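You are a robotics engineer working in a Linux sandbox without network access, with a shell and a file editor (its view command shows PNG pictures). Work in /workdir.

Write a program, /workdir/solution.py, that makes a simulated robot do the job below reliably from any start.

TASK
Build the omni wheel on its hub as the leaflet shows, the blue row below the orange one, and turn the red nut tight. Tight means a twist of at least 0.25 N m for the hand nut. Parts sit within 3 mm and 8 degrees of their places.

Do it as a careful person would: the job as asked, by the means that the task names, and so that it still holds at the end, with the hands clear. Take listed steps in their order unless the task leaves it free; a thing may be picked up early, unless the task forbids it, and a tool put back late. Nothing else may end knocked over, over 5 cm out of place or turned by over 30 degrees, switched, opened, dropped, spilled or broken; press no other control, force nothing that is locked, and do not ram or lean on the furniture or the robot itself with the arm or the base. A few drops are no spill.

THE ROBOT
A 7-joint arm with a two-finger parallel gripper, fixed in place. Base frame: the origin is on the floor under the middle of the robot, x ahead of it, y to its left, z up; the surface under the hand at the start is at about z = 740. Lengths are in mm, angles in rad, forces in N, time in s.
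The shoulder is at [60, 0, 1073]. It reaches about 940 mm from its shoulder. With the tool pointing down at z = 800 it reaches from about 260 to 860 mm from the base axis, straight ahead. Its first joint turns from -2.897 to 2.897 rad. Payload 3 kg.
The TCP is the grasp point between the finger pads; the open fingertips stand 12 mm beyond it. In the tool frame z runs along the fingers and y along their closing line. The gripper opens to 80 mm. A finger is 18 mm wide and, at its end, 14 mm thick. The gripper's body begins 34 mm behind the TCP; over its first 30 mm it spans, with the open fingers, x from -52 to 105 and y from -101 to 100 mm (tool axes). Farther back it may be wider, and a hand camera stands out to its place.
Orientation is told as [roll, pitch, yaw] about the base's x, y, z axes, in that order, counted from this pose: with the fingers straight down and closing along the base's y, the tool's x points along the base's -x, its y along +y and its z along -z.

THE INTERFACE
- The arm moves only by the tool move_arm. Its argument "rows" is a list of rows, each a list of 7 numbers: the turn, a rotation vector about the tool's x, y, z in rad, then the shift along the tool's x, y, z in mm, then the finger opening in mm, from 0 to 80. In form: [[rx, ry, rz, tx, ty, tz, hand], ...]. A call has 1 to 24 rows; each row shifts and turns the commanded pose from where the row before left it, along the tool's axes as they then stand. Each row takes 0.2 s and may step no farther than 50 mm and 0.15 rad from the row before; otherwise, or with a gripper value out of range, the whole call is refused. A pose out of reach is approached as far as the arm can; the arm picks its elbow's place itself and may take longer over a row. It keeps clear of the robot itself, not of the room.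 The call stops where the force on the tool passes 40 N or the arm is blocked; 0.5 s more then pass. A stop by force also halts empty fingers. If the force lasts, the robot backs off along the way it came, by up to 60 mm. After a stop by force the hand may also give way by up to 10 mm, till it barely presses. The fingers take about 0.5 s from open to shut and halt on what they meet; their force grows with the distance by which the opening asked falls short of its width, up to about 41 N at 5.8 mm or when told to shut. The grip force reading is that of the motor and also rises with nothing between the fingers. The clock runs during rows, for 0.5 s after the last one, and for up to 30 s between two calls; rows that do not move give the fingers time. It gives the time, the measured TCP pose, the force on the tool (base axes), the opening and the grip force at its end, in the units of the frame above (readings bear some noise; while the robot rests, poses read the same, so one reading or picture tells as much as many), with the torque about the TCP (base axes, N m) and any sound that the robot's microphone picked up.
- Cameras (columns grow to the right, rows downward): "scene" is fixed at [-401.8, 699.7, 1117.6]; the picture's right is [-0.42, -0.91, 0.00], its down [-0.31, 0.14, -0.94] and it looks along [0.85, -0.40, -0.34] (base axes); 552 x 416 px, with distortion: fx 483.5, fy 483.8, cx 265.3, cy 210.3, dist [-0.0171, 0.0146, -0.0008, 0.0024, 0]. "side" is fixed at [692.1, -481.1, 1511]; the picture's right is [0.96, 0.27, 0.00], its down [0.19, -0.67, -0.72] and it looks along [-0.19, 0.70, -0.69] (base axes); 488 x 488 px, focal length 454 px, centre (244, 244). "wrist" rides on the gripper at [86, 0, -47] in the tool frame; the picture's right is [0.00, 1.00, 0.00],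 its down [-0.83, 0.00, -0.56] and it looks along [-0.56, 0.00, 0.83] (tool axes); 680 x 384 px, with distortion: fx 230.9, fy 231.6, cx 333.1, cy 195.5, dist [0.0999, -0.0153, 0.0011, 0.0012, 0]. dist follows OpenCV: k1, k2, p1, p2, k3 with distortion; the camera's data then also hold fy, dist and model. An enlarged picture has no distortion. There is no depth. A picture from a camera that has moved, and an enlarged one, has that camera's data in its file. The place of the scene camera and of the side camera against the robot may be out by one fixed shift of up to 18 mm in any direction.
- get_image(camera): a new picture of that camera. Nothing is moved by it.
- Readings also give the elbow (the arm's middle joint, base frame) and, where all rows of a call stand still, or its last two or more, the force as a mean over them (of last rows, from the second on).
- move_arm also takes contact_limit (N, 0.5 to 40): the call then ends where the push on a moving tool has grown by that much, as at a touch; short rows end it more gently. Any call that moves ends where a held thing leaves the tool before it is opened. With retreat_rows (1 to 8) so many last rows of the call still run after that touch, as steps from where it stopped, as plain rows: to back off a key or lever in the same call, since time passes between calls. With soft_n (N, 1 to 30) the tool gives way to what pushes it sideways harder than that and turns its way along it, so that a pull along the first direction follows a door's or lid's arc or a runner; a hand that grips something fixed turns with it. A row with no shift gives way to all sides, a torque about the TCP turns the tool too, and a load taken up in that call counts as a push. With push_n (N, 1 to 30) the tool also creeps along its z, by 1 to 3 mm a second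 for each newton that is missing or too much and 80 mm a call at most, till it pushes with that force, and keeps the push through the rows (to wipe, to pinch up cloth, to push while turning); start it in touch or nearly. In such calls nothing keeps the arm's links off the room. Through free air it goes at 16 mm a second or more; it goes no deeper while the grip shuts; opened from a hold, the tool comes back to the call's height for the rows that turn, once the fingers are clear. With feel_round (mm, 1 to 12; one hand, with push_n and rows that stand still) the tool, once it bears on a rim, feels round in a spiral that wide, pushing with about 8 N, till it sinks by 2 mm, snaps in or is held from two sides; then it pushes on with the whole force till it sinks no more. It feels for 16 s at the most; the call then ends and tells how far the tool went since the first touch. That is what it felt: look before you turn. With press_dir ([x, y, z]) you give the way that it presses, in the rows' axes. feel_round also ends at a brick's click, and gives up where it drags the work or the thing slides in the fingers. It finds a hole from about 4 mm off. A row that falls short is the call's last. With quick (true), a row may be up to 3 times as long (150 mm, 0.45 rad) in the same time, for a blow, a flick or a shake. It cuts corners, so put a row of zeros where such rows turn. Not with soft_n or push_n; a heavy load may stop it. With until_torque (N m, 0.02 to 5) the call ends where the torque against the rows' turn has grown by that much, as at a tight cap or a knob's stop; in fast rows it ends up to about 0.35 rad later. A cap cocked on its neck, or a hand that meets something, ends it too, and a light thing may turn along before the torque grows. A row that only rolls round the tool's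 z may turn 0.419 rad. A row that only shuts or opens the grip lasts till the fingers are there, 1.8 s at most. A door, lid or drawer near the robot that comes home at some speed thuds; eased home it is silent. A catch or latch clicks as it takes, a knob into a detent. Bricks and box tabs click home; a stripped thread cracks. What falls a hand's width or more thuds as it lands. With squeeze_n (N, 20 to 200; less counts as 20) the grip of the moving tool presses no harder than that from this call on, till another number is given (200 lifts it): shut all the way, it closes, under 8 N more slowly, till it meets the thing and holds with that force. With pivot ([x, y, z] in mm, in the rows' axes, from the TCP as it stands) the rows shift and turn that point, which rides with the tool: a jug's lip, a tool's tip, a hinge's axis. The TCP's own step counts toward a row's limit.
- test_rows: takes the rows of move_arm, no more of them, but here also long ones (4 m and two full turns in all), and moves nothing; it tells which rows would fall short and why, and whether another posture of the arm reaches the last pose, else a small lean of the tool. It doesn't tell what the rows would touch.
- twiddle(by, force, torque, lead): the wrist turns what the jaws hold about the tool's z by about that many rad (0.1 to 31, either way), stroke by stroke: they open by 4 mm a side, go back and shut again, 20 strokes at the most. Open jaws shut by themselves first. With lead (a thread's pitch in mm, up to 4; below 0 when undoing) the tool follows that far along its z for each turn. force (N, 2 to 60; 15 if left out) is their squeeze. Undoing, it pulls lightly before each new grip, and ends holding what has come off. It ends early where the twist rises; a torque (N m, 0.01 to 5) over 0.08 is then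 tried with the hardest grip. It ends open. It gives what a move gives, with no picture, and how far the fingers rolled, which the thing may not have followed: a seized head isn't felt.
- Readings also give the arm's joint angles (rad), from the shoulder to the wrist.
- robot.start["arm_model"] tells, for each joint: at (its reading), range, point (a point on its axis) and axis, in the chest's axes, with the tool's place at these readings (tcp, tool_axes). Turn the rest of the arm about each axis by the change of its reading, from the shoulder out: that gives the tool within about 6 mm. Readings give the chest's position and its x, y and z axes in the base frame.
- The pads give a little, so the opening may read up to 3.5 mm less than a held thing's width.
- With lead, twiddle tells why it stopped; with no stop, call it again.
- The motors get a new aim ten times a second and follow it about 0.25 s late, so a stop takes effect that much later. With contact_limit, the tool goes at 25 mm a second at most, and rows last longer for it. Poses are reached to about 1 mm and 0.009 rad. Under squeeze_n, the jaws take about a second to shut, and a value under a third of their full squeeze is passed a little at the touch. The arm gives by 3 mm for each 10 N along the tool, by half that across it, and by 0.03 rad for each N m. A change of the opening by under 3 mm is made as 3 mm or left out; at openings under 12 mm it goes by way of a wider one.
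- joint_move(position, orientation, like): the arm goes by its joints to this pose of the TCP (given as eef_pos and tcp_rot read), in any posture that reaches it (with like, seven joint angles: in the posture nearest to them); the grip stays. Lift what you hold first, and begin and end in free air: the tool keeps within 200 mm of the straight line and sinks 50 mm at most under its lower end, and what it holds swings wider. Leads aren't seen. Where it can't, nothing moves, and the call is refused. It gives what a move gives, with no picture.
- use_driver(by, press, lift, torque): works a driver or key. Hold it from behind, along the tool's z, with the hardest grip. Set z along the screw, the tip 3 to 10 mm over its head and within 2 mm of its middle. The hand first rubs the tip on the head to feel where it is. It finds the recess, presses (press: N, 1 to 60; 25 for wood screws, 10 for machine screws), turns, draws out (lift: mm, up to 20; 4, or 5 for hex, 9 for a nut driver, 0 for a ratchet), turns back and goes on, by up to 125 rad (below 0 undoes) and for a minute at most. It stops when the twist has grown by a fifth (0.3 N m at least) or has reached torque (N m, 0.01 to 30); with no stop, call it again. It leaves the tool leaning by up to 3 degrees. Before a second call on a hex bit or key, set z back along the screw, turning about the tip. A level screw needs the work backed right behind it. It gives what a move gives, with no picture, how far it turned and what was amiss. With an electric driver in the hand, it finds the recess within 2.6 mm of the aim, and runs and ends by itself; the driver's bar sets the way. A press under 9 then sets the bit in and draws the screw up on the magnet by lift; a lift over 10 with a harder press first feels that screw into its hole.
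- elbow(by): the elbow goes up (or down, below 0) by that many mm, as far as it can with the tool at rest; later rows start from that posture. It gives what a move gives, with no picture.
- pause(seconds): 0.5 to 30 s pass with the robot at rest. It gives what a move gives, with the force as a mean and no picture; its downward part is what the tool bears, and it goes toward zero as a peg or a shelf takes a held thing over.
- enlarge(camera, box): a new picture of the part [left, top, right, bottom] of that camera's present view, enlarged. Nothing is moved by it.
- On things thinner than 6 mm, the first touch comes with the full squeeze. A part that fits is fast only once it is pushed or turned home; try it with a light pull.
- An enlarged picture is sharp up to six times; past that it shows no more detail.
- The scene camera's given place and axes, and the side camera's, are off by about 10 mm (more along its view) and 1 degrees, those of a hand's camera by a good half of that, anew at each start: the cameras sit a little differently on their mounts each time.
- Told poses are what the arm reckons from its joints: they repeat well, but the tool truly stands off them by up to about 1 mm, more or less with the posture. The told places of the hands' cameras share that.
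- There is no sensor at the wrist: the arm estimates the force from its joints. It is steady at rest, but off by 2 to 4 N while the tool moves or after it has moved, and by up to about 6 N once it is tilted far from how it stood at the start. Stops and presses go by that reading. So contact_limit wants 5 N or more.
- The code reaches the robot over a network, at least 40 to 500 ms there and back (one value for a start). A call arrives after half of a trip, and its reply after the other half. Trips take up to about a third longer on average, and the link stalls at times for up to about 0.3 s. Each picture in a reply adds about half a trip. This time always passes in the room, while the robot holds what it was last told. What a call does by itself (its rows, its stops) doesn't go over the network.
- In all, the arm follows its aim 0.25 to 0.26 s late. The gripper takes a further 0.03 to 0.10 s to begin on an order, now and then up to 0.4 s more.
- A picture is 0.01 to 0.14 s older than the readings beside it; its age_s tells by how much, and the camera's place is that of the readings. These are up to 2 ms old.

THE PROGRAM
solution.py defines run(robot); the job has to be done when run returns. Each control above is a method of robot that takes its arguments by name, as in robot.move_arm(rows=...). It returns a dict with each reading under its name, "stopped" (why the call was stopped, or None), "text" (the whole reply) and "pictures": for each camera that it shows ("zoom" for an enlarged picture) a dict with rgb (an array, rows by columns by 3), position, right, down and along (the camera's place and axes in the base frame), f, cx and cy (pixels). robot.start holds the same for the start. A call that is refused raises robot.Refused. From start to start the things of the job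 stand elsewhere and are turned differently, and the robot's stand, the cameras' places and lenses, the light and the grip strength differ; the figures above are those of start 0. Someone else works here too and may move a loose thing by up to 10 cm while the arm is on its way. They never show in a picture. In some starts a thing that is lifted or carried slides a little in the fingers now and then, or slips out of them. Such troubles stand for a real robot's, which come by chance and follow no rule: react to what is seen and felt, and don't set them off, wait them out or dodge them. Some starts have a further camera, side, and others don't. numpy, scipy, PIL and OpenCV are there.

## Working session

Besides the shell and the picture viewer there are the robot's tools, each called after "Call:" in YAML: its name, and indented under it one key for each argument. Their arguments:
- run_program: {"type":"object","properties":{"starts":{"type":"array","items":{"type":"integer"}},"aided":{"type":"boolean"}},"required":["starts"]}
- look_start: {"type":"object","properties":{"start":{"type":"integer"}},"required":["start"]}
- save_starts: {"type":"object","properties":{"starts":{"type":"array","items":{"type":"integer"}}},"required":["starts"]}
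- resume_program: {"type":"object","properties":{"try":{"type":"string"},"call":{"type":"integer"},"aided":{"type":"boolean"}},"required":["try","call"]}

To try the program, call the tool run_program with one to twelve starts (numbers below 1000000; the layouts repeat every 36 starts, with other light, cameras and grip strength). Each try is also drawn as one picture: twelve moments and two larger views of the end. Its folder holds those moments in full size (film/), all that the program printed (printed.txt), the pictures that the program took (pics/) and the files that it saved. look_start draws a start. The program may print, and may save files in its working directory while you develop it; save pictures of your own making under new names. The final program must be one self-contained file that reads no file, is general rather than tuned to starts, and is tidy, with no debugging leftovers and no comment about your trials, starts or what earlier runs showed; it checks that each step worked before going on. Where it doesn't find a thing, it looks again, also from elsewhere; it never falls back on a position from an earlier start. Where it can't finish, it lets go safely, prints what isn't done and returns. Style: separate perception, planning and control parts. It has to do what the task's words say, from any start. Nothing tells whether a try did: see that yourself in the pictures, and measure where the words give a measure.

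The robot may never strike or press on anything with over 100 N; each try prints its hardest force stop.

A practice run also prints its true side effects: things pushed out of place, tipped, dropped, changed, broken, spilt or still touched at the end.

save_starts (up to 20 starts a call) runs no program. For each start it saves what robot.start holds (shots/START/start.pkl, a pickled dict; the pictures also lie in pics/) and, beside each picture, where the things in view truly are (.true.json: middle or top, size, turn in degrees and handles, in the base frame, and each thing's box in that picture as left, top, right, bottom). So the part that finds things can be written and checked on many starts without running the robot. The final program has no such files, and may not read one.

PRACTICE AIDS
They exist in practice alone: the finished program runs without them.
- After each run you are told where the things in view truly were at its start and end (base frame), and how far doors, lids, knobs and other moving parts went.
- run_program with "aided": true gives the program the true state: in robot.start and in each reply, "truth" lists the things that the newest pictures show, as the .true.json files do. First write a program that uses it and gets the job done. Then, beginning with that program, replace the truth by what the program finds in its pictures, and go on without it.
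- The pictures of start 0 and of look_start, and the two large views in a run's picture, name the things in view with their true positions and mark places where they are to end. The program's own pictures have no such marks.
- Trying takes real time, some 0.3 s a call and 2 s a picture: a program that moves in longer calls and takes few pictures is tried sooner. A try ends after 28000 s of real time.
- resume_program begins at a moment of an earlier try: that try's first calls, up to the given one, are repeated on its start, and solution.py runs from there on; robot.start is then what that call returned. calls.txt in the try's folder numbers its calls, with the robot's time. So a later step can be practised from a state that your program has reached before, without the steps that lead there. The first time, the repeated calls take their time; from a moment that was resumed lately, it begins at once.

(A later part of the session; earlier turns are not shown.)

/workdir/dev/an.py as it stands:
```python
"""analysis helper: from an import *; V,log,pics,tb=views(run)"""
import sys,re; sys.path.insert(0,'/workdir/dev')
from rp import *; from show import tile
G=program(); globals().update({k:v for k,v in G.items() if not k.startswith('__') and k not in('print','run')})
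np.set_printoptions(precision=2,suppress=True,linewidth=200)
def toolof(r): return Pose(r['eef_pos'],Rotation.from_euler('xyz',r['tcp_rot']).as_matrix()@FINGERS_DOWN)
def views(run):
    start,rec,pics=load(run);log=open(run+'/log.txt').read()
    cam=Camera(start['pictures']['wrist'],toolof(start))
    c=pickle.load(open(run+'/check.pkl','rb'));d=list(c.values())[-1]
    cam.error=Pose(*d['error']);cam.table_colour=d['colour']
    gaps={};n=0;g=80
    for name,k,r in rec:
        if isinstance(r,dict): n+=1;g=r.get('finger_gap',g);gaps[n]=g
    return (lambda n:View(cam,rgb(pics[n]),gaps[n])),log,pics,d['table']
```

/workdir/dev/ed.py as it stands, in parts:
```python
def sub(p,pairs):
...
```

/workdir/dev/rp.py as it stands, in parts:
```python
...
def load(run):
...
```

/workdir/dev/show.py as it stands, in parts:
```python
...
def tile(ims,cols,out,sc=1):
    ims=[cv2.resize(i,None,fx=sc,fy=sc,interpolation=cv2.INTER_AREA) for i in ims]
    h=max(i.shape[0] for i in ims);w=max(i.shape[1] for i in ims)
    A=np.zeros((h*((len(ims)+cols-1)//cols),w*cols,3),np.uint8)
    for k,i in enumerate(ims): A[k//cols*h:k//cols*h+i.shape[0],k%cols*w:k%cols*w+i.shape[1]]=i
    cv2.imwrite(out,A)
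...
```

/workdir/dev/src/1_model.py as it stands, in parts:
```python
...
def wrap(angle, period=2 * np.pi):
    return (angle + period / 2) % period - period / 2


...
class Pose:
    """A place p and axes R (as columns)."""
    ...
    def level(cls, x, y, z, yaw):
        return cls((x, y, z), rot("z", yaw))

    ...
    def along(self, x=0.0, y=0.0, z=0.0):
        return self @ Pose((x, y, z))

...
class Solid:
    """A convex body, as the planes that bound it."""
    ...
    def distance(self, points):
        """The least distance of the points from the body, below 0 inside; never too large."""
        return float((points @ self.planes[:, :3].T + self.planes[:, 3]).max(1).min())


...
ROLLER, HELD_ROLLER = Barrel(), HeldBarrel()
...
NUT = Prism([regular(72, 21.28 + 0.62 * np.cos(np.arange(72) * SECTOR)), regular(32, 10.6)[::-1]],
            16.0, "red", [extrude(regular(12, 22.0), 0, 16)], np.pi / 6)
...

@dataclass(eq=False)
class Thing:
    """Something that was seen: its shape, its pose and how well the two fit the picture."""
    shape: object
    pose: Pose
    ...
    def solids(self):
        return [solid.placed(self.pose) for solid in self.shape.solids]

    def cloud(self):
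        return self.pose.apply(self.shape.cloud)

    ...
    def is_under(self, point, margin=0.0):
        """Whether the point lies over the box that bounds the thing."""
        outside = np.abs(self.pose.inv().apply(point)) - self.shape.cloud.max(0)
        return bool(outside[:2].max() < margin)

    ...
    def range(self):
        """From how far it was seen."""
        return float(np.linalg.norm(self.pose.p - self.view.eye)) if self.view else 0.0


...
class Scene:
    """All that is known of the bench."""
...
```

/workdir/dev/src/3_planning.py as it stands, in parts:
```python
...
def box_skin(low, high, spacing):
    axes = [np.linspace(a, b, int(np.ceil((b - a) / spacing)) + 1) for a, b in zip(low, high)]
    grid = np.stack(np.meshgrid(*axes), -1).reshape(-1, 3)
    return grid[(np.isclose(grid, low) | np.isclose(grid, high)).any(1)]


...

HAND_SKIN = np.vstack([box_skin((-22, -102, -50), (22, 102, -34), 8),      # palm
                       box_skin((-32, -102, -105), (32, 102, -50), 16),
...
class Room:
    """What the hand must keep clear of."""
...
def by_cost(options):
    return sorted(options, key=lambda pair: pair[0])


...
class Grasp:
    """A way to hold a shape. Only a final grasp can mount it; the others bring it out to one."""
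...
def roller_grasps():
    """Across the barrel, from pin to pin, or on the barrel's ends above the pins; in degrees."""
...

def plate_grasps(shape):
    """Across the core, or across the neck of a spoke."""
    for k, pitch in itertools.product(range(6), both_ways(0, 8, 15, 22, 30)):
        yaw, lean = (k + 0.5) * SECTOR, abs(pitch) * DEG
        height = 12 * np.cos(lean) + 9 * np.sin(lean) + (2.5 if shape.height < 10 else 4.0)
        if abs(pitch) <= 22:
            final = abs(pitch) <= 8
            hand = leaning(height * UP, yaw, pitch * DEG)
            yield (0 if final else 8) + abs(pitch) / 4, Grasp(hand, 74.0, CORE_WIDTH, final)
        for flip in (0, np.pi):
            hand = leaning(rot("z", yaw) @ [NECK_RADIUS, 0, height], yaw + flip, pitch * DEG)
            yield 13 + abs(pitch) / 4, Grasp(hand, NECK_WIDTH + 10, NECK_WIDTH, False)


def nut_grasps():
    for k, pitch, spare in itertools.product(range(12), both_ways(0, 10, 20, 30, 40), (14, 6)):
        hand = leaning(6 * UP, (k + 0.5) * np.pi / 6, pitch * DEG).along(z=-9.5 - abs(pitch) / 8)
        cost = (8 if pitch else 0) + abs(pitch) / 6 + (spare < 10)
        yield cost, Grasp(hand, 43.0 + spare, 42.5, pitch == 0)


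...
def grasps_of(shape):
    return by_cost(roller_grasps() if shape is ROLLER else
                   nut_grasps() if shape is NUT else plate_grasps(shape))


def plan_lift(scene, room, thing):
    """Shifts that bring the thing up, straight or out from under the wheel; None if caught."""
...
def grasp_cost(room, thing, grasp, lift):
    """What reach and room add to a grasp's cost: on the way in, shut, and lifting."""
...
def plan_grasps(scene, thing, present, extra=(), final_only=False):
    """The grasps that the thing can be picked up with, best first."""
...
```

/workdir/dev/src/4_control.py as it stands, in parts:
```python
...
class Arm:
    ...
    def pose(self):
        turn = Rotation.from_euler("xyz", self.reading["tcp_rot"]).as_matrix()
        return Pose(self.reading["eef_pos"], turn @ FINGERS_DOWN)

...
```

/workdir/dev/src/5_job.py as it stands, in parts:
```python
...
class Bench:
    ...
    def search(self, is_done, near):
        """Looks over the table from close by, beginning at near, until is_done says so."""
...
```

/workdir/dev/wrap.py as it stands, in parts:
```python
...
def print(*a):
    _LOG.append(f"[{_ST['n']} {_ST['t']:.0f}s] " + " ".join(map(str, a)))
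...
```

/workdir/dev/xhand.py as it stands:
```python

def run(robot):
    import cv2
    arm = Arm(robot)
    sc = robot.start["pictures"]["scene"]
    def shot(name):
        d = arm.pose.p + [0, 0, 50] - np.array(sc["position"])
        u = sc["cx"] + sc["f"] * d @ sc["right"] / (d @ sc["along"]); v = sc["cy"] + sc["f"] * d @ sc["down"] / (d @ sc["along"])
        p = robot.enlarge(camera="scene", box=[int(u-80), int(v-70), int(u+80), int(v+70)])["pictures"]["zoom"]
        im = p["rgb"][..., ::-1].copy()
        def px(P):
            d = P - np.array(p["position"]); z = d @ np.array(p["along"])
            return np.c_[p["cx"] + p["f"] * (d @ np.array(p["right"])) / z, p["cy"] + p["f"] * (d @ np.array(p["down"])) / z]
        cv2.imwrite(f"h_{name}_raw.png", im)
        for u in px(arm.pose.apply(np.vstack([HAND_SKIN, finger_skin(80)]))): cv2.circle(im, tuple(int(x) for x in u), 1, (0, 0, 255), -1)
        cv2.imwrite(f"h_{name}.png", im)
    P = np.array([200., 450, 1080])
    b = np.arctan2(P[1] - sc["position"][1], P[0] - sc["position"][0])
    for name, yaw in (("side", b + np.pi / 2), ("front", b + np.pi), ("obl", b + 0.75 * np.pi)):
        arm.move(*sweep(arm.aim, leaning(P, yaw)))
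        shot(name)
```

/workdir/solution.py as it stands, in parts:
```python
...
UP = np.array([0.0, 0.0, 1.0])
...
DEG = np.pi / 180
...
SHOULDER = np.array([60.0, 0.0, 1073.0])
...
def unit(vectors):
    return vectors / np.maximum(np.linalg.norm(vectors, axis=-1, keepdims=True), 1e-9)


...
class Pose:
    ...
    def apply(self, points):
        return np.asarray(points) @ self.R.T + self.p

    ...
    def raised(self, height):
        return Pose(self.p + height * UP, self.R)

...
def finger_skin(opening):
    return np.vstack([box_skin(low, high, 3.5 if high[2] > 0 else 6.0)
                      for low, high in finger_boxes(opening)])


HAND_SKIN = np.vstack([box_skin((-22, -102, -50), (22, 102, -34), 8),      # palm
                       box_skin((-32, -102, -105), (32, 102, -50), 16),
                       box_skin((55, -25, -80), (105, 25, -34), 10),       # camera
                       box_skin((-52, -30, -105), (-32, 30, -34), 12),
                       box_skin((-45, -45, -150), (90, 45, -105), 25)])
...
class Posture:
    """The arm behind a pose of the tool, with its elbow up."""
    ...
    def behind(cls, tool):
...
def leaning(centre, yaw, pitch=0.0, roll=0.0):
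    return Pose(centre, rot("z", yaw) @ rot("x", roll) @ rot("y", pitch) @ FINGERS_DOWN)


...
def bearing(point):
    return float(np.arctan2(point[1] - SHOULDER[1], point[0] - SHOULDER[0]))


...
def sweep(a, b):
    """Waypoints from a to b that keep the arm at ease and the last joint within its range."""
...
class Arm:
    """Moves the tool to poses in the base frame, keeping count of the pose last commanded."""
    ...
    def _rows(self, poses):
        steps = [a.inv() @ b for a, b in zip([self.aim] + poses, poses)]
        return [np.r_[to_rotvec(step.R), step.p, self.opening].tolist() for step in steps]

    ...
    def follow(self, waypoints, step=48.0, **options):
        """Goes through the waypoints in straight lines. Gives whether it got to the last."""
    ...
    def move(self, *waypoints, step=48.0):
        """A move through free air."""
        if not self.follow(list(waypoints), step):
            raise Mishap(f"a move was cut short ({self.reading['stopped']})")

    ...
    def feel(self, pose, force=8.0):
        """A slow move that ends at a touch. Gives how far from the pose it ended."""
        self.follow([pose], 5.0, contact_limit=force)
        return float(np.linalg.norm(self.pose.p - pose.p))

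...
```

Call:
run_program:
  starts: [0]

```text
start 0: the program crashed; ended at 3 s after 2 calls; force stops 0; side effects: none; picture: runs/030_start0/film.png
truly, at the start (base frame, mm): slotted carrier middle [269.0, 333.0, 747.0], turned 56.0 degrees; wheel roller middle [589.0, 236.0, 751.0], turned 103.0 degrees; wheel roller middle [366.0, 241.0, 751.0], turned -105.0 degrees; wheel roller middle [602.0, 150.0, 755.0], turned -132.0 degrees; wheel roller middle [614.0, 421.0, 751.0], turned -173.0 degrees; wheel roller middle [899.0, 87.0, 751.0], turned -8.0 degrees; wheel roller middle [438.0, 225.0, 751.0], turned -134.0 degrees; plain cover middle [181.0, 559.0, 744.0], turned -69.0 degrees; slotted carrier middle [398.0, 482.0, 747.0], turned -46.0 degrees; wheel roller middle [372.0, 173.0, 751.0], turned -138.0 degrees; wheel roller middle [515.0, 26.0, 751.0], turned -65.0 degrees; wheel roller middle [632.0, -81.0, 751.0], turned 163.0 degrees; wheel roller middle [490.0, 83.0, 751.0], turned 33.0 degrees; wheel roller middle [808.0, 233.0, 751.0], turned 147.0 degrees; wheel roller middle [854.0, 13.0, 751.0], turned -89.0 degrees; plain cover middle [384.0, 723.0, 744.0], turned 144.0 degrees
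truly, at the end (base frame, mm): slotted carrier middle [269.0, 333.0, 747.0], turned 56.0 degrees; wheel roller middle [589.0, 236.0, 751.0], turned 103.0 degrees; wheel roller middle [366.0, 241.0, 751.0], turned -105.0 degrees; wheel roller middle [602.0, 150.0, 755.0], turned -132.0 degrees; wheel roller middle [614.0, 421.0, 751.0], turned -173.0 degrees; wheel roller middle [899.0, 87.0, 751.0], turned -8.0 degrees; wheel roller middle [438.0, 225.0, 751.0], turned -134.0 degrees; plain cover middle [181.0, 559.0, 744.0], turned -69.0 degrees; slotted carrier middle [398.0, 482.0, 747.0], turned -46.0 degrees; wheel roller middle [372.0, 173.0, 751.0], turned -138.0 degrees; wheel roller middle [515.0, 26.0, 751.0], turned -65.0 degrees; wheel roller middle [632.0, -81.0, 751.0], turned 163.0 degrees; wheel roller middle [490.0, 83.0, 751.0], turned 33.0 degrees; wheel roller middle [808.0, 233.0, 751.0], turned 147.0 degrees; wheel roller middle [854.0, 13.0, 751.0], turned -89.0 degrees; plain cover middle [384.0, 723.0, 744.0], turned 144.0 degrees
Traceback (most recent call last):
  File "solution.py", line 2442, in run
    shot(name)
    ~~~~^^^^^^
  File "solution.py", line 2430, in shot
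    p = robot.enlarge(camera="scene", box=[int(u-80), int(v-70), int(u+80), int(v+70)])["pictures"]["zoom"]
        ~~~~~~~~~~~~~^^^^^^^^^^^^^^^^^^^^^^^^^^^^^^^^^^^^^^^^^^^^^^^^^^^^^^^^^^^^^^^^^^
Refused: -45 is not a number from 0 to 416
```

```bash
cd /workdir && sed -i 's/P = np.array(\[200., 450, 1080\])/P = np.array([260., 450, 900])/; s/box=\[int(u-80), int(v-70), int(u+80), int(v+70)\]/box=[max(0,int(u-80)), max(0,int(v-70)), min(552,int(u+80)), min(416,int(v+70))]/' dev/xhand.py && cat dev/src/*.py dev/xhand.py > solution.py
```

```text
(no output)
```

Call:
run_program:
  starts: [0]

```text
start 0: the program ran to its end; ended at 10 s after 6 calls; force stops 0; side effects: none; picture: runs/031_start0/film.png
truly, at the start (base frame, mm): slotted carrier middle [269.0, 333.0, 747.0], turned 56.0 degrees; wheel roller middle [589.0, 236.0, 751.0], turned 103.0 degrees; wheel roller middle [366.0, 241.0, 751.0], turned -105.0 degrees; wheel roller middle [602.0, 150.0, 755.0], turned -132.0 degrees; wheel roller middle [614.0, 421.0, 751.0], turned -173.0 degrees; wheel roller middle [899.0, 87.0, 751.0], turned -8.0 degrees; wheel roller middle [438.0, 225.0, 751.0], turned -134.0 degrees; plain cover middle [181.0, 559.0, 744.0], turned -69.0 degrees; slotted carrier middle [398.0, 482.0, 747.0], turned -46.0 degrees; wheel roller middle [372.0, 173.0, 751.0], turned -138.0 degrees; wheel roller middle [515.0, 26.0, 751.0], turned -65.0 degrees; wheel roller middle [632.0, -81.0, 751.0], turned 163.0 degrees; wheel roller middle [490.0, 83.0, 751.0], turned 33.0 degrees; wheel roller middle [808.0, 233.0, 751.0], turned 147.0 degrees; wheel roller middle [854.0, 13.0, 751.0], turned -89.0 degrees; plain cover middle [384.0, 723.0, 744.0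], turned 144.0 degrees
truly, at the end (base frame, mm): slotted carrier middle [269.0, 333.0, 747.0], turned 56.0 degrees; wheel roller middle [589.0, 236.0, 751.0], turned 103.0 degrees; wheel roller middle [366.0, 241.0, 751.0], turned -105.0 degrees; wheel roller middle [602.0, 150.0, 755.0], turned -132.0 degrees; wheel roller middle [614.0, 421.0, 751.0], turned -173.0 degrees; wheel roller middle [899.0, 87.0, 751.0], turned -8.0 degrees; wheel roller middle [438.0, 225.0, 751.0], turned -134.0 degrees; plain cover middle [181.0, 559.0, 744.0], turned -69.0 degrees; slotted carrier middle [398.0, 482.0, 747.0], turned -46.0 degrees; wheel roller middle [372.0, 173.0, 751.0], turned -138.0 degrees; wheel roller middle [515.0, 26.0, 751.0], turned -65.0 degrees; wheel roller middle [632.0, -81.0, 751.0], turned 163.0 degrees; wheel roller middle [490.0, 83.0, 751.0], turned 33.0 degrees; wheel roller middle [808.0, 233.0, 751.0], turned 147.0 degrees; wheel roller middle [854.0, 13.0, 751.0], turned -89.0 degrees; plain cover middle [384.0, 723.0, 744.0], turned 144.0 degrees
```

```bash
cd /workdir && python - <<'E'
import cv2,sys
sys.path.insert(0,'dev');from show import tile
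tile([cv2.imread(f'runs/031_start0/h_{n}{r}.png') for r in ('_raw','') for n in ('side','front','obl')],3,'dev/m.png',1.0)
E
```

```text
(no output)
```

View /workdir/dev/m.png

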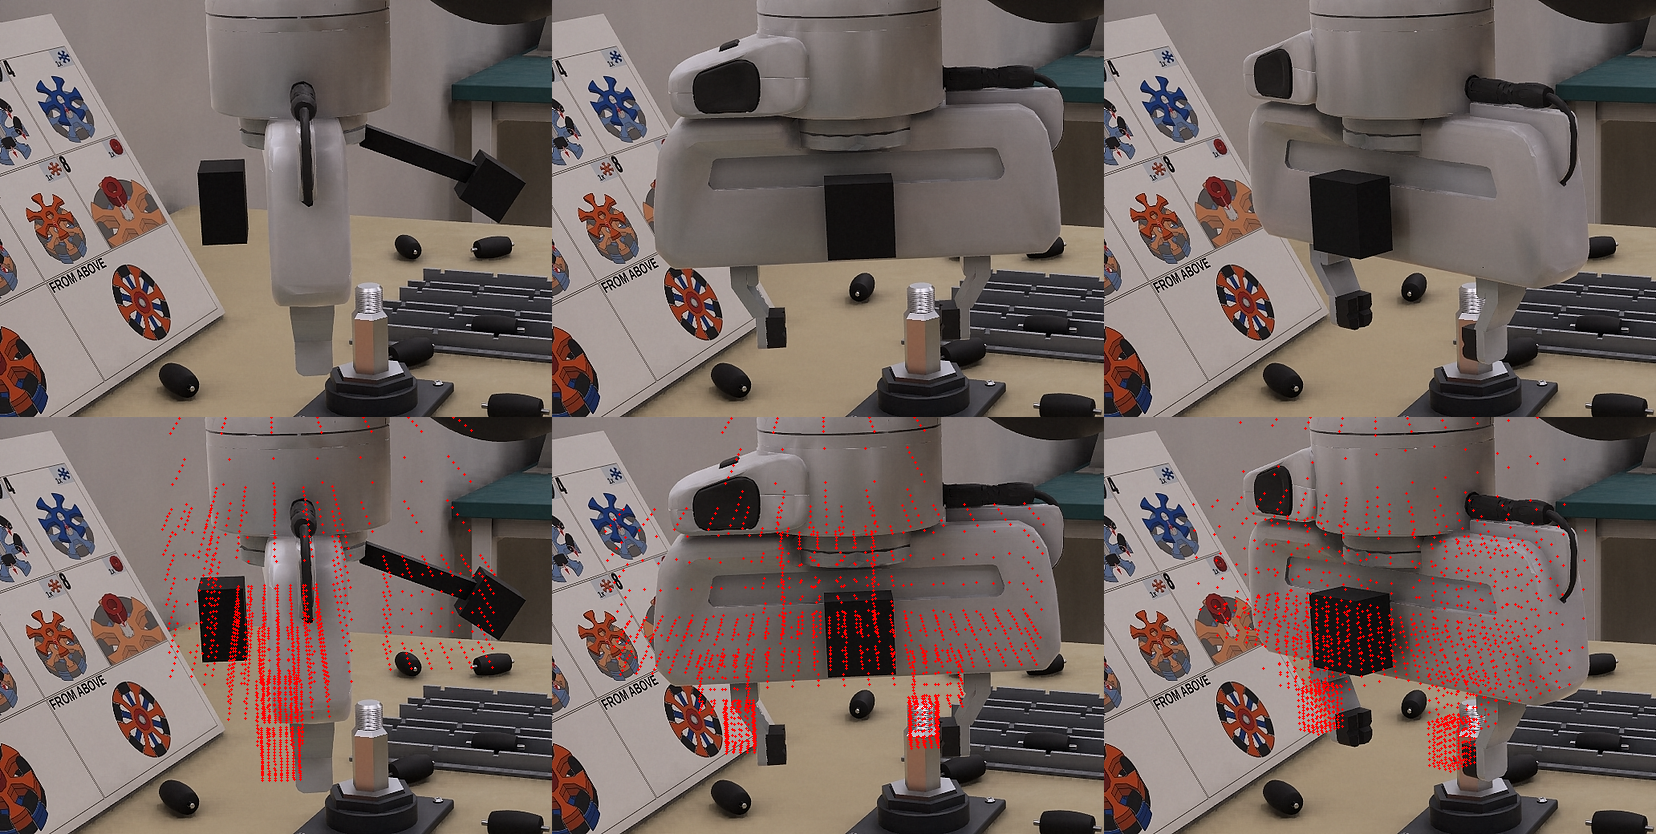

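View /workdir/start0/pics/000_side.png

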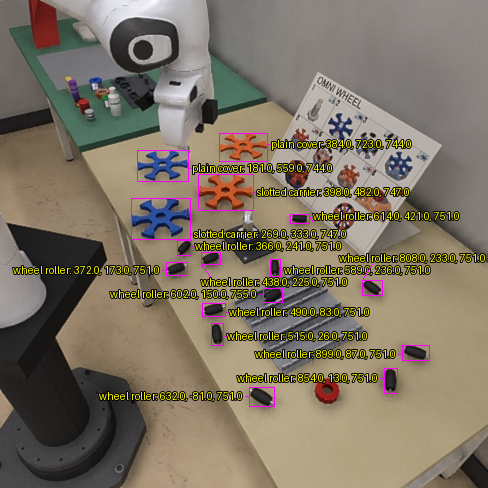

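```bash
cd /workdir && sed -n 628,632p runs/029_start326/calls.txt | cut -c1-150; cat > dev/xhand.py <<'E'

def run(robot):
    arm = Arm(robot)
    P = np.array([215., 520, 741.1])
    b = bearing(P)
    arm.move(arm.aim.raised(60))
    arm.move(*sweep(arm.aim, leaning(P + 200 * UP, b + np.pi / 2)))
    for yaw, pitches in ((b + np.pi / 2, (0, 40, 50, 55, 60, 68, 0, -30, -40, -48, 0)),):
        for pitch in pitches:
            tool = leaning(P, yaw, pitch * DEG)
            low = min(tool.apply(HAND_SKIN)[:, 2].min(), tool.apply(finger_skin(60))[:, 2].min()) - P[2]
            arm.opening = 60
            arm.move(tool.raised(70)); arm.move(tool.raised(8 - low))
            arm.feel(tool.raised(-5), 6.0)
            p = arm.pose
            print(pitch, "model", round(-low, 1), "felt", round(p.p[2] - P[2], 1), "tilt", round(p.tilt / DEG, 1), "camera up" if p.R[2, 0] > 0 else "camera down", arm.reading["ft_force"], arm.reading["stopped"])
            arm.move(arm.aim.raised(60))
E
cat dev/src/*.py dev/xhand.py > solution.py
```

```text
628 787.0 s move_arm
629 787.1 s get_image
630 788.0 s test_rows
631 789.6 s move_arm
632 789.8 s get_image
```

Call:
resume_program:
  try: "029_start326"
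  call: 629

```text
start 326: the program ran to its end; ended at 853 s after 46 calls; force stops 0; side effects: none; picture: runs/032_start326/film.png
truly, at the start (base frame, mm): slotted carrier middle [215.0, 469.0, 747.0], turned -114.0 degrees; wheel roller middle [361.0, 284.0, 751.0], turned -165.0 degrees; wheel roller middle [529.0, 512.0, 751.0], turned 152.0 degrees; wheel roller middle [609.0, 71.0, 751.0], turned -169.0 degrees; wheel roller middle [498.0, 145.0, 751.0], turned 154.0 degrees; wheel roller middle [776.0, 82.0, 751.0], turned -180.0 degrees; wheel roller middle [533.0, 214.0, 755.0], turned 55.0 degrees; plain cover middle [34.0, 678.0, 744.0], turned -24.0 degrees; slotted carrier middle [351.0, 617.0, 747.0], turned -41.0 degrees; wheel roller middle [399.0, 379.0, 751.0], turned 149.0 degrees; wheel roller middle [695.0, 271.0, 755.0], turned 63.0 degrees; wheel roller middle [467.0, 231.0, 753.0], turned -131.0 degrees; wheel roller middle [784.0, 325.0, 751.0], turned 136.0 degrees; wheel roller middle [569.0, 118.0, 751.0], turned -102.0 degrees; wheel roller middle [410.0, 201.0, 751.0], turned 159.0 degrees; plain cover middle [199.0, 820.0, 744.0], turned -144.0 degrees
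truly, at the end (base frame, mm): slotted carrier middle [435.0, 449.0, 781.0], turned -165.0 degrees; wheel roller middle [498.0, 465.0, 785.0], turned -76.0 degrees; wheel roller middle [481.0, 402.0, 785.0], turned 45.0 degrees; wheel roller middle [419.0, 512.0, 808.0], turned -167.0 degrees; wheel roller middle [372.0, 433.0, 785.0], turned 105.0 degrees; wheel roller middle [372.0, 467.0, 808.0], turned -106.0 degrees; wheel roller middle [451.0, 386.0, 808.0], turned -166.0 degrees; plain cover middle [435.0, 449.0, 792.0], turned -45.0 degrees; slotted carrier middle [435.0, 449.0, 804.0], turned -46.0 degrees; wheel roller middle [389.0, 495.0, 785.0], turned -135.0 degrees; wheel roller middle [498.0, 432.0, 808.0], turned 74.0 degrees; wheel roller middle [389.0, 404.0, 808.0], turned -46.0 degrees; wheel roller middle [482.0, 494.0, 808.0], turned 134.0 degrees; wheel roller middle [418.0, 387.0, 785.0], turned -15.0 degrees; wheel roller middle [452.0, 512.0, 785.0], turned 164.0 degrees; plain cover middle [435.0, 450.0, 815.0], turned -106.0 degrees
0 model 12.0 felt 11.8 tilt 0.2 camera up [0.1, -0.6, 3.0] stopped in row 4: the force on the tool changed by as much as was asked; the commanded pose now lies on the row's line, as far along as the tool got
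40 model 15.0 felt 14.8 tilt 39.9 camera up [-2.0, 1.6, 3.0] stopped in row 4: the force on the tool changed by as much as was asked; the commanded pose now lies on the row's line, as far along as the tool got
50 model 18.0 felt 14.3 tilt 49.8 camera up [-1.5, 2.3, 5.4] stopped in row 5: the force on the tool changed by as much as was asked; the commanded pose now lies on the row's line, as far along as the tool got
55 model 23.1 felt 16.3 tilt 54.8 camera up [-0.9, 2.8, 4.6] stopped in row 5: the force on the tool changed by as much as was asked; the commanded pose now lies on the row's line, as far along as the tool got
60 model 28.0 felt 22.7 tilt 60.3 camera up [-2.3, 2.7, 4.2] stopped in row 4: the force on the tool changed by as much as was asked; the commanded pose now lies on the row's line, as far along as the tool got
68 model 35.5 felt 31.1 tilt 68.0 camera up [-2.0, 3.9, 6.3] stopped in row 4: the force on the tool changed by as much as was asked; the commanded pose now lies on the row's line, as far along as the tool got
0 model 12.0 felt 11.9 tilt 0.2 camera up [0.3, 0.2, 1.5] stopped in row 4: the force on the tool changed by as much as was asked; the commanded pose now lies on the row's line, as far along as the tool got
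-30 model 23.1 felt 14.3 tilt 30.1 camera down [1.1, -1.1, 2.7] stopped in row 6: the force on the tool changed by as much as was asked; the commanded pose now lies on the row's line, as far along as the tool got
-40 model 41.4 felt 22.0 tilt 39.6 camera down [0.1, 0.6, 1.7] stopped in row 7: the force on the tool changed by as much as was asked; the commanded pose now lies on the row's line, as far along as the tool got
-48 model 55.3 felt 37.5 tilt 48.3 camera down [0.5, -0.2, 0.6] stopped in row 7: the force on the tool changed by as much as was asked; the commanded pose now lies on the row's line, as far along as the tool got
0 model 12.0 felt 11.9 tilt 0.1 camera down [1.2, 0.6, 1.6] stopped in row 4: the force on the tool changed by as much as was asked; the commanded pose now lies on the row's line, as far along as the tool got
```

```bash
cd /workdir && python - <<'E'
import pickle,glob,numpy as np
from scipy.spatial.transform import Rotation
P=[]
for f in sorted(glob.glob('shots/*/start.pkl')):
    s=pickle.load(open(f,'rb'));R=Rotation.from_euler('xyz',s['tcp_rot']).as_matrix()@np.diag([-1,1,-1])
    w=s['pictures']['wrist'];P.append(np.r_[R.T@(np.array(w['position'])-s['eef_pos']),R.T@w['along']])
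P=np.array(P);print(len(P),P.min(0).round(2),P.max(0).round(2))
E
cat dev/ed.py; grep -n "_unpack" -A14 dev/wrap.py | head -60
```

```text
36 [ 82.5   -0.4  -48.1   -0.56  -0.     0.83] [ 91.59   0.4  -43.3   -0.56   0.     0.83]
def sub(p,pairs):
    p='/workdir/dev/'+p
    s=open(p).read()
    for a,b in pairs:
        if isinstance(a,tuple):
            i=s.index(a[0]);j=s.index(a[1],i) if a[1] else len(s);s=s[:i]+b+s[j:]
        else:
            assert a in s,a
            s=s.replace(a,b)
    open(p,'w').write(s)
M,P,L,C,J='src/1_model.py','src/2_perception.py','src/3_planning.py','src/4_control.py','src/5_job.py'
70:def _unpack(t): return t and Thing(_SHAPES[t[0]], Pose(t[1], t[2]), t[3])
71-def _snap(a, step):
72-    s, c = a.scene, a.arm.camera
73-    _CHECK[_ST["n"]] = dict(step=step, error=(c.error.p, c.error.R), colour=c.table_colour, table=s.table, leaflet=s.leaflet and s.leaflet.corners,
74-        fix=[_pack(t) for t in (s.rack, s.base, s.hub)], loose=[_pack(t) for t in s.loose], mounted=[_pack(t) for t in s.mounted], landmarks=list(s.landmarks),
75-        plates=[s.mounted.index(t) for t in a.plates], row={k: s.mounted.index(t) for k, t in a.row.items()})
76-_steps = Assembly.steps
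77-def _wrapped_steps(a):
78-    steps, first = _steps(a), 0
79-    if "RESUME" in _G:
80-        d, s, c = RESUME, a.scene, a.arm.camera
81-        c.error, c.table_colour, s.table, s.leaflet = Pose(*d["error"]), d["colour"], d["table"], d["leaflet"] is not None and Solid(d["leaflet"]) or None
82:        s.rack, s.base, s.hub = map(_unpack, d["fix"]); s.loose, s.mounted, s.landmarks = list(map(_unpack, d["loose"])), list(map(_unpack, d["mounted"])), d["landmarks"]
83-        a.plates, a.row, first = [s.mounted[i] for i in d["plates"]], {k: s.mounted[i] for k, i in d["row"].items()}, d["step"]
84-        a.arm.opening = a.arm.gap
85-        print(f"calib 0 resumed [0 0 {s.table}] err {c.error.p} {1000*to_rotvec(c.error.R)} colour {c.table_colour}")
86-    def wrapped(i, name, step):
87-        def go():
88-            if i: _snap(a, i)
89-            print("STEP", i, name, f"cpu {_tm.process_time():.0f}"); step()
90-        return name, go
91-    return [wrapped(i, *s) for i, s in enumerate(steps)][first:]
92-Assembly.steps = _wrapped_steps
93-_run = run
94-def run(robot):
95-    t0 = _tm.process_time()
96-    if "RESUME" in _G and "REPLAY" not in _G: robot.start["pictures"] = robot.get_image(camera="wrist")["pictures"]
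```

```bash
cd /workdir && cat > dev/t_under.py <<'E'
from an import *
import pickle,time,glob
U=G['_unpack']
def scene_at(run,step):
    c=pickle.load(open(run+'/check.pkl','rb'))
    d=next((d for d in c.values() if d['step']==step),None)
    if d is None: return None
    s=Scene(table=d['table'],leaflet=Solid(d['leaflet']));s.rack,s.base,s.hub=map(U,d['fix'])
    s.mounted=list(map(U,d['mounted']));s.landmarks=d['landmarks'];return s
def cases(s,shape,n,rng):
    out=[]
    while len(out)<n:
        a=rng.uniform(0,2*np.pi);yaw=rng.uniform(0,np.pi)
        u=np.array([np.cos(a),np.sin(a),0])
        loc=s.base.pose.R.T@u
        if shape is ROLLER and rng.random()<0.6:
            side=abs(loc[0])/45>abs(loc[1])/60
            yaw=s.base.pose.yaw+(np.pi/2 if side else 0)+rng.normal(0,0.1)
        base=s.base.solids()[0]
        for r in np.arange(40,130,0.5):
            t=Thing(shape,Pose.level(*(s.hub.pose.p+r*u)[:2],s.table+shape.rest,yaw))
            if base.distance(t.cloud())>0: break
        r+=rng.choice([0,0,3,8,15,25])
        t=Thing(shape,Pose.level(*(s.hub.pose.p+r*u)[:2],s.table+shape.rest,yaw))
        if s.rack.is_under(t.pose.p,25): continue
        out.append((r,wrap(a-bearing(s.hub.pose.p)),wrap(yaw-a-np.pi/2,np.pi),t))
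    return out
if __name__=='__main__':
  rng=np.random.default_rng(0)
  for shape,step in ((NUT,8),(ROLLER,6)):
    res=[];t0=time.time()
    for run in sorted(glob.glob('runs/029_start*'))[:12:2]+['runs/029_start325']:
        s=scene_at(run,step)
        if s is None: continue
        for r,a,y,t in cases(s,shape,12,rng):
            s.loose=[t];here=leaning(s.hub.pose.p+200*UP,0)
            g=next(plan_grasps(s,t,here),None)
            res.append((r,a/DEG,y/DEG,g is not None,g and (t.pose@g.hand).tilt/DEG,plan_lift(s,Room(s,t),t) is not None))
    res.sort()
    print('nut' if shape is NUT else 'roller',sum(x[3] for x in res),len(res),'cpu',round(time.time()-t0))
    print(' FAIL',' '.join(f"{r:.0f}/{a:.0f}/{y:.0f}{'' if l else 'L'}" for r,a,y,ok,tl,l in res if not ok))
    if len(sys.argv)>1: print(' OK',' '.join(f"{r:.0f}/{a:.0f}/{y:.0f}:{tl:.0f}" for r,a,y,ok,tl,l in res if ok))
E
python dev/t_under.py
```

```text
nut 24 60 cpu 16
 FAIL 67/5/-83 68/179/89 68/164/-65 70/-179/30 72/13/2 74/154/-24 76/159/-2 76/-20/30 78/-40/-78 81/-44/50 82/-89/-44 82/-97/-21 82/145/73 84/-177/-32 84/155/-58 84/171/-21 86/-151/-75 87/-163/64 88/47/-17 88/-116/-23 88/146/63 88/162/-60 92/-72/-50 92/-179/54 92/-4/-0 92/13/-69 94/3/-63 98/-90/-10 99/-163/-40 99/-132/87 99/-62/16 100/-163/-88 100/-122/62 101/-38/29 103/-67/-15 107/-127/30
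roller 22 72 cpu 455
 FAIL 60/-179/17 60/-14/18 60/13/-26 63/-155/-28 63/-29/5 63/-1/-3 63/175/-5 64/-18/8 64/154/26 64/171/8 64/158/10 66/-157/-41 66/169/-84 66/170/81 66/168/-21 66/16/3 68/-149/-20 68/-149/-38 68/-142/-38 68/-146/-23 68/139/37 70/-168/85 70/147/41 70/-98/-6 71/-168/-6 72/20/-38 72/132/34 73/-144/-34 73/-110/25 74/-101/9 76/-153/-39 76/85/19 76/-47/35 79/-48/35 80/101/33 81/-121/30 82/-113/20 82/-6/6 82/166/-9 84/-135/32 85/-169/-31 86/-149/55 86/-126/16 86/96/-14 87/-104/16 88/131/-31 89/75/28 90/-25/-26 91/158/-26 92/-170/22
```

```bash
cd /workdir && cp -r dev/src dev/src_bak29 && python - <<'E'
import sys;sys.path.insert(0,'dev')
from ed import *
sub(L,[(("HAND_SKIN = np.vstack","\n\n@dataclass\nclass Posture"),'''HAND_SKIN = np.vstack([box_skin((-21, -102, -56), (21, 102, -34), 8),      # palm
                       box_skin((-32, -102, -105), (32, 102, -56), 16),
                       box_skin((62, -25, -90), (110, 25, -43), 10),       # camera
                       box_skin((-52, -20, -90), (-30, 20, -44), 10),      # the box opposite it
                       box_skin((-45, -45, -150), (90, 45, -105), 25)])
'''),
('''def plate_grasps(shape):''','''def raking_grasps(shape):
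    """From any side and leaning as far as the table allows, to reach under the wheel's rim."""
    depths = (2, 0), (5.5, 0), (8.5, 0), (8.5, 4)
    if shape is NUT:
        depths = (6, 0), (11, 0), (15, 0), (18, 4)
    choices = itertools.product(range(0, 360, 10), (35, 42, 48, 52), depths, (10, 5))
    for yaw, pitch, (back, aside), spare in choices:
        hand = leaning((0, 0, 0.4 * shape.height), yaw * DEG, pitch * DEG)
        width = np.ptp(shape.cloud @ hand.R[:, 1])
        cost = 16 + pitch / 6 + back / 4 + aside / 2 + (spare < 10)
        yield cost, Grasp(hand.along(x=aside, z=-back), width + spare, width, False, True)


def plate_grasps(shape):'''),
('''    return by_cost(roller_grasps() if shape is ROLLER else
                   nut_grasps() if shape is NUT else plate_grasps(shape))''','''    if shape not in (ROLLER, NUT):
        return by_cost(plate_grasps(shape))
    return by_cost([*(nut_grasps() if shape is NUT else roller_grasps()), *raking_grasps(shape)])''')])
E
cat > dev/t_under2.py <<'E'
from t_under import *
rng=np.random.default_rng(0)
for shape,step in ((NUT,8),(ROLLER,6)):
    res=[];t0=time.time()
    opts=by_cost(raking_grasps(shape))
    for run in sorted(glob.glob('runs/029_start*'))[:12:2]+['runs/029_start325']:
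        s=scene_at(run,step)
        if s is None: continue
        for r,a,y,t in cases(s,shape,12,rng):
            s.loose=[t];room=Room(s,t);lift=plan_lift(s,room,t)
            g=next((g for c,g in opts if np.isfinite(grasp_cost(room,t,g,lift))),None) if lift else None
            free=None
            if g is None and lift:
                old=G['strain'];G['strain']=lambda t:0
                free=next((g for c,g in opts if np.isfinite(grasp_cost(room,t,g,lift))),None);G['strain']=old
            res.append((r,a/DEG,y/DEG,g is not None,g and (t.pose@g.hand).tilt/DEG,'L' if not lift else 'R' if free else ''))
    res.sort()
    print('nut' if shape is NUT else 'roller',sum(x[3] for x in res),len(res),'cpu',round(time.time()-t0))
    print(' FAIL',' '.join(f"{r:.0f}/{a:.0f}/{y:.0f}{l}" for r,a,y,ok,tl,l in res if not ok))
    print(' OK',' '.join(f"{r:.0f}/{a:.0f}:{tl:.0f}" for r,a,y,ok,tl,l in res if ok))
E
python dev/t_under2.py
```

```text
nut 53 60 cpu 9
 FAIL 67/5/-83 68/179/89R 70/-179/30R 72/13/2 92/-4/-0R 92/13/-69 101/-38/29
 OK 68/164:35 74/154:35 76/159:35 76/-20:35 78/-40:35 81/-44:35 82/-89:35 82/-97:35 82/145:35 84/-177:35 84/155:35 84/171:35 86/-151:35 87/-163:35 88/47:35 88/-116:35 88/146:35 88/162:35 91/71:35 92/-72:35 92/108:35 92/-179:35 94/3:35 96/-30:35 96/-34:35 97/58:35 98/88:35 98/-90:35 98/109:35 98/163:35 99/-163:35 99/-132:35 99/-62:35 99/110:35 100/-25:35 100/-163:35 100/-122:35 100/-55:35 102/61:35 103/-67:35 104/-55:35 105/32:35 107/-127:35 107/86:35 108/-80:35 109/84:35 110/100:35 111/-82:35 114/-66:35 116/-141:35 116/-74:35 120/-64:35 120/133:35
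roller 43 72 cpu 20
 FAIL 60/-179/17 60/-14/18 60/13/-26 63/-155/-28 63/-29/5 63/-1/-3 63/175/-5R 64/-18/8 64/154/26 64/171/8R 64/158/10R 66/-157/-41 66/169/-84R 66/170/81R 66/168/-21R 66/16/3 68/-149/-20R 68/-149/-38R 68/-142/-38R 68/-146/-23R 68/139/37R 70/-168/85R 70/147/41R 70/-98/-6 71/-168/-6R 76/-153/-39R 82/-6/6 85/-169/-31R 92/-170/22R
 OK 70/88:42 72/92:35 72/20:35 72/132:35 73/-144:48 73/-110:35 74/-101:35 76/113:35 76/85:35 76/-47:35 79/-48:35 79/147:35 80/65:35 80/101:35 81/-121:35 82/-133:35 82/-113:35 82/166:35 84/-135:35 84/-100:35 86/-149:35 86/-126:35 86/-93:35 86/96:35 87/-104:35 87/-64:35 87/19:35 88/131:35 89/-149:35 89/75:35 90/-158:35 90/-25:35 91/158:35 92/-50:35 95/-99:35 96/-47:35 96/83:35 97/-58:35 98/-71:35 105/-120:35 108/-131:35 110/-120:35 116/131:35
```

```bash
cd /workdir && cat > dev/xhand.py <<'E'

def run(robot):
    arm = Arm(robot)
    np.set_printoptions(precision=2, suppress=True)
    arm.move(arm.aim.raised(60))
    for P, off in (([215., 480, 741.1], 0), ([215., 480, 741.1], 25), ([215., 480, 741.1], -25), ([200., 420, 741.1], 0)):
        P = np.array(P); b = bearing(P)
        arm.move(*sweep(arm.aim, leaning(P + 200 * UP, b + off * DEG)))
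        for pitch in (25, 35, 45, 52):
            tool = leaning(P + 60 * UP, b + off * DEG, -pitch * DEG)
            if tool.R[2, 0] < 0: tool = leaning(P + 60 * UP, b + off * DEG + np.pi, pitch * DEG)
            if pitch == 25: arm.move(*sweep(arm.aim, leaning(P + 150 * UP, tool.yaw + np.pi)))
            t = robot.test_rows(rows=arm._rows([tool]))["text"]
            po = Posture.behind(tool)
            print(off, pitch, "outward", round(tool.R[:2, 2] @ unit((P - SHOULDER)[:2]), 2), "bend", round(po.bend, 2), "twist", round(po.twist, 2), t[:230].replace("\n", " "))
            if "fall short" not in t:
                arm.follow([tool]); print("   ", arm.reading["joint angles"], arm.reading["elbow"], np.linalg.norm(arm.pose.p - tool.p).round(1), arm.reading["stopped"])
        arm.follow([leaning(P + 200 * UP, arm.aim.yaw + np.pi)]); print("  back", arm.reading["joint angles"], arm.reading["stopped"])
    print(robot.start.get("arm_model", {}).get("range"))
E
cat dev/src/*.py dev/xhand.py > solution.py
```

```text
(no output)
```

Call:
resume_program:
  try: "029_start326"
  call: 629

```text
start 326: the program ran to its end; ended at 863 s after 45 calls; force stops 0; side effects: none; picture: runs/033_start326/film.png
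truly, at the start (base frame, mm): slotted carrier middle [215.0, 469.0, 747.0], turned -114.0 degrees; wheel roller middle [361.0, 284.0, 751.0], turned -165.0 degrees; wheel roller middle [529.0, 512.0, 751.0], turned 152.0 degrees; wheel roller middle [609.0, 71.0, 751.0], turned -169.0 degrees; wheel roller middle [498.0, 145.0, 751.0], turned 154.0 degrees; wheel roller middle [776.0, 82.0, 751.0], turned -180.0 degrees; wheel roller middle [533.0, 214.0, 755.0], turned 55.0 degrees; plain cover middle [34.0, 678.0, 744.0], turned -24.0 degrees; slotted carrier middle [351.0, 617.0, 747.0], turned -41.0 degrees; wheel roller middle [399.0, 379.0, 751.0], turned 149.0 degrees; wheel roller middle [695.0, 271.0, 755.0], turned 63.0 degrees; wheel roller middle [467.0, 231.0, 753.0], turned -131.0 degrees; wheel roller middle [784.0, 325.0, 751.0], turned 136.0 degrees; wheel roller middle [569.0, 118.0, 751.0], turned -102.0 degrees; wheel roller middle [410.0, 201.0, 751.0], turned 159.0 degrees; plain cover middle [199.0, 820.0, 744.0], turned -144.0 degrees
truly, at the end (base frame, mm): slotted carrier middle [435.0, 449.0, 781.0], turned -165.0 degrees; wheel roller middle [419.0, 512.0, 808.0], turned -167.0 degrees; wheel roller middle [372.0, 433.0, 785.0], turned 105.0 degrees; wheel roller middle [372.0, 467.0, 808.0], turned -106.0 degrees; wheel roller middle [451.0, 386.0, 808.0], turned -166.0 degrees; plain cover middle [435.0, 449.0, 792.0], turned -45.0 degrees; slotted carrier middle [435.0, 449.0, 804.0], turned -46.0 degrees; wheel roller middle [389.0, 495.0, 785.0], turned -135.0 degrees; wheel roller middle [498.0, 432.0, 808.0], turned 74.0 degrees; wheel roller middle [389.0, 404.0, 808.0], turned -46.0 degrees; wheel roller middle [482.0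, 494.0, 808.0], turned 134.0 degrees; wheel roller middle [418.0, 387.0, 785.0], turned -15.0 degrees; plain cover middle [435.0, 450.0, 815.0], turned -106.0 degrees; hand nut middle [503.0, 380.0, 748.0], turned -126.0 degrees; wheel hub middle [435.0, 449.0, 800.0], turned -45.0 degrees
1.0 mm and 0.314 rad; another posture of the arm reaches the last pose)
  back [0.965, 0.065, 0.291, 2.361, -0.031, 0.721, -3.119] None
25 25 outward 0.38 bend -0.24 twist 2.92 every row is in reach
    [0.698, 0.489, 0.414, 2.553, -0.319, -0.225, -3.478] [203.0, 164.0, 1317.0] 1.1 None
25 35 outward 0.52 bend -0.49 twist 3.01 every row is in reach
    [0.737, 0.565, 0.298, 2.56, -0.527, -0.487, -3.349] [218.0, 176.1, 1297.9] 1.1 None
25 45 outward 0.64 bend -0.74 twist 3.13 would fall short: row 1 (row 1: joint 6, 7 at its end (1 is at the shoulder); short by 1.0 mm and 0.07 rad; another posture of the arm reaches the last pose)
25 52 outward 0.71 bend -0.92 twist -3.06 would fall short: row 1 (row 1: joint 6, 7 at its end (1 is at the shoulder); short by 2.0 mm and 0.192 rad; another posture of the arm reaches the last pose)
  back [0.023, 0.204, 1.234, 2.351, -0.286, 0.745, -3.374] None
-25 25 outward 0.38 bend -0.24 twist 1.79 every row is in reach
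    [0.632, 0.473, 0.517, 2.353, -1.768, 0.33, -1.201] [204.0, 156.0, 1320.8] 0.8 None
-25 35 outward 0.52 bend -0.49 twist 1.7 every row is in reach
    [0.642, 0.468, 0.555, 2.37, -2.131, 0.457, -0.833] [197.9, 158.0, 1323.9] 1.0 None
-25 45 outward 0.64 bend -0.74 twist 1.59 every row is in reach
    [0.651, 0.459, 0.597, 2.424, -2.346, 0.639, -0.602] [192.1, 159.0, 1326.2] 0.6 None
-25 52 outward 0.71 bend -0.92 twist 1.49 every row is in reach
    [0.677, 0.468, 0.607, 2.468, -2.44, 0.801, -0.494] [189.0, 163.9, 1325.1] 0.8 None
  back [0.147, 0.143, 1.114, 2.358, -0.197, 0.73, -2.564] None
0 25 outward 0.42 bend -0.44 twist 2.36 every row is in reach
    [0.049, 0.609, 0.939, 2.512, -2.114, 0.346, -1.517] [276.8, 77.0, 1304.2] 0.9 None
0 35 outward 0.57 bend -0.75 twist 2.36 every row is in reach
    [-0.07, 0.707, 1.049, 2.553, -2.487, 0.487, -1.246] [301.1, 55.0, 1287.1] 0.5 None
0 45 outward 0.71 bend -1.05 twist 2.36 every row is in reach
    [-0.164, 0.805, 1.101, 2.616, -2.779, 0.644, -1.096] [322.0, 31.1, 1265.1] 1.0 None
0 52 outward 0.79 bend -1.24 twist 2.36 would fall short: row 1 (row 1: joint 5 at its end (1 is at the shoulder); short by 0.0 mm and 0.052 rad; no clear posture reaches the last pose from here; it does with the tool turned by [0.052, 0.157, 0.209] rad about the base a
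  back [-0.579, 0.38, 1.801, 2.534, -0.538, 0.782, -2.749] None
[[-2.86234, 2.86234], [-1.72788, 1.72788], [-2.86234, 2.86234], [0.10472, 3.03687], [-2.86234, 2.86234], [-0.57596, 3.12414], [-3.64774, 2.07694]]
```

```bash
cd /workdir && cat > dev/t_slips.py <<'E'
import glob,re,pickle,numpy as np
n=0;ns=0
for run in sorted(glob.glob('runs/0[0-9][0-9]_start*')):
    try: log=open(run+'/log.txt').read().split('\n');c=pickle.load(open(run+'/check.pkl','rb'))
    except Exception: continue
    if not c: continue
    hub=list(c.values())[-1]['fix'][2][1];full=any('STEP 8' in l for l in log);n+=full;had=False
    for i,l in enumerate(log):
        if 'stop: ' in l and 'left the tool' in l:
            p=np.array(eval(re.search(r'\[[-\d., ]+\]',l[l.index('stop:'):]).group(0)))
            prev=[x for x in log[:i] if ' measured ' in x][-1]
            src=np.array(re.search(r'\[([-\d. ]+)\]',prev[prev.index('measured'):]).group(1).split(),float)
            d=p-hub;a=np.degrees(np.arctan2(d[1],d[0])-np.arctan2(hub[1],hub[0]-60))
            print(run[5:],l.split(']')[0][1:].split()[0],prev.split()[3],f"from {np.linalg.norm((src-hub)[:2]):.0f} at r {np.hypot(*d[:2]):.0f} a {(a+180)%360-180:.0f} z {p[2]-741:.0f}");had=True
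    ns+=had
print(n,ns)
E
python dev/t_slips.py
```

```text
014_start11 87 roller from 92 at r 94 a 66 z 76
014_start11 168 roller from 171 at r 85 a 102 z 104
014_start5 76 blueCarrier from 228 at r 177 a 136 z 135
019_start0 331 orangeCarrier from 205 at r 204 a 87 z 61
019_start27 494 roller from 180 at r 181 a 63 z 62
019_start5 605 orangeCover from 427 at r 219 a 88 z 118
019_start6 566 nut from 463 at r 456 a -75 z 62
022_start18 58 roller from 110 at r 138 a 51 z 105
022_start24 318 orangeCarrier from 236 at r 236 a 63 z 61
026_start285 335 orangeCarrier from 203 at r 124 a 71 z 136
026_start285 450 roller from 412 at r 296 a -73 z 105
027_start23 183 roller from 129 at r 131 a -47 z 62
027_start281 279 roller from 399 at r 343 a -116 z 105
028_start259 90 nut from 439 at r 439 a -104 z 60
029_start324 99 roller from 157 at r 152 a 8 z 75
029_start324 324 blueCover from 410 at r 2 a 57 z 135
029_start326 523 roller from 157 at r 157 a 126 z 61
029_start326 624 nut from 411 at r 122 a -96 z 116
029_start328 97 blueCarrier from 235 at r 235 a 127 z 60
029_start328 456 orangeCarrier from 192 at r 192 a 69 z 61
029_start330 354 orangeCarrier from 231 at r 232 a 67 z 61
029_start330 459 roller from 397 at r 99 a -112 z 135
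029_start333 96 roller from 85 at r 305 a 103 z 74
51 17
```

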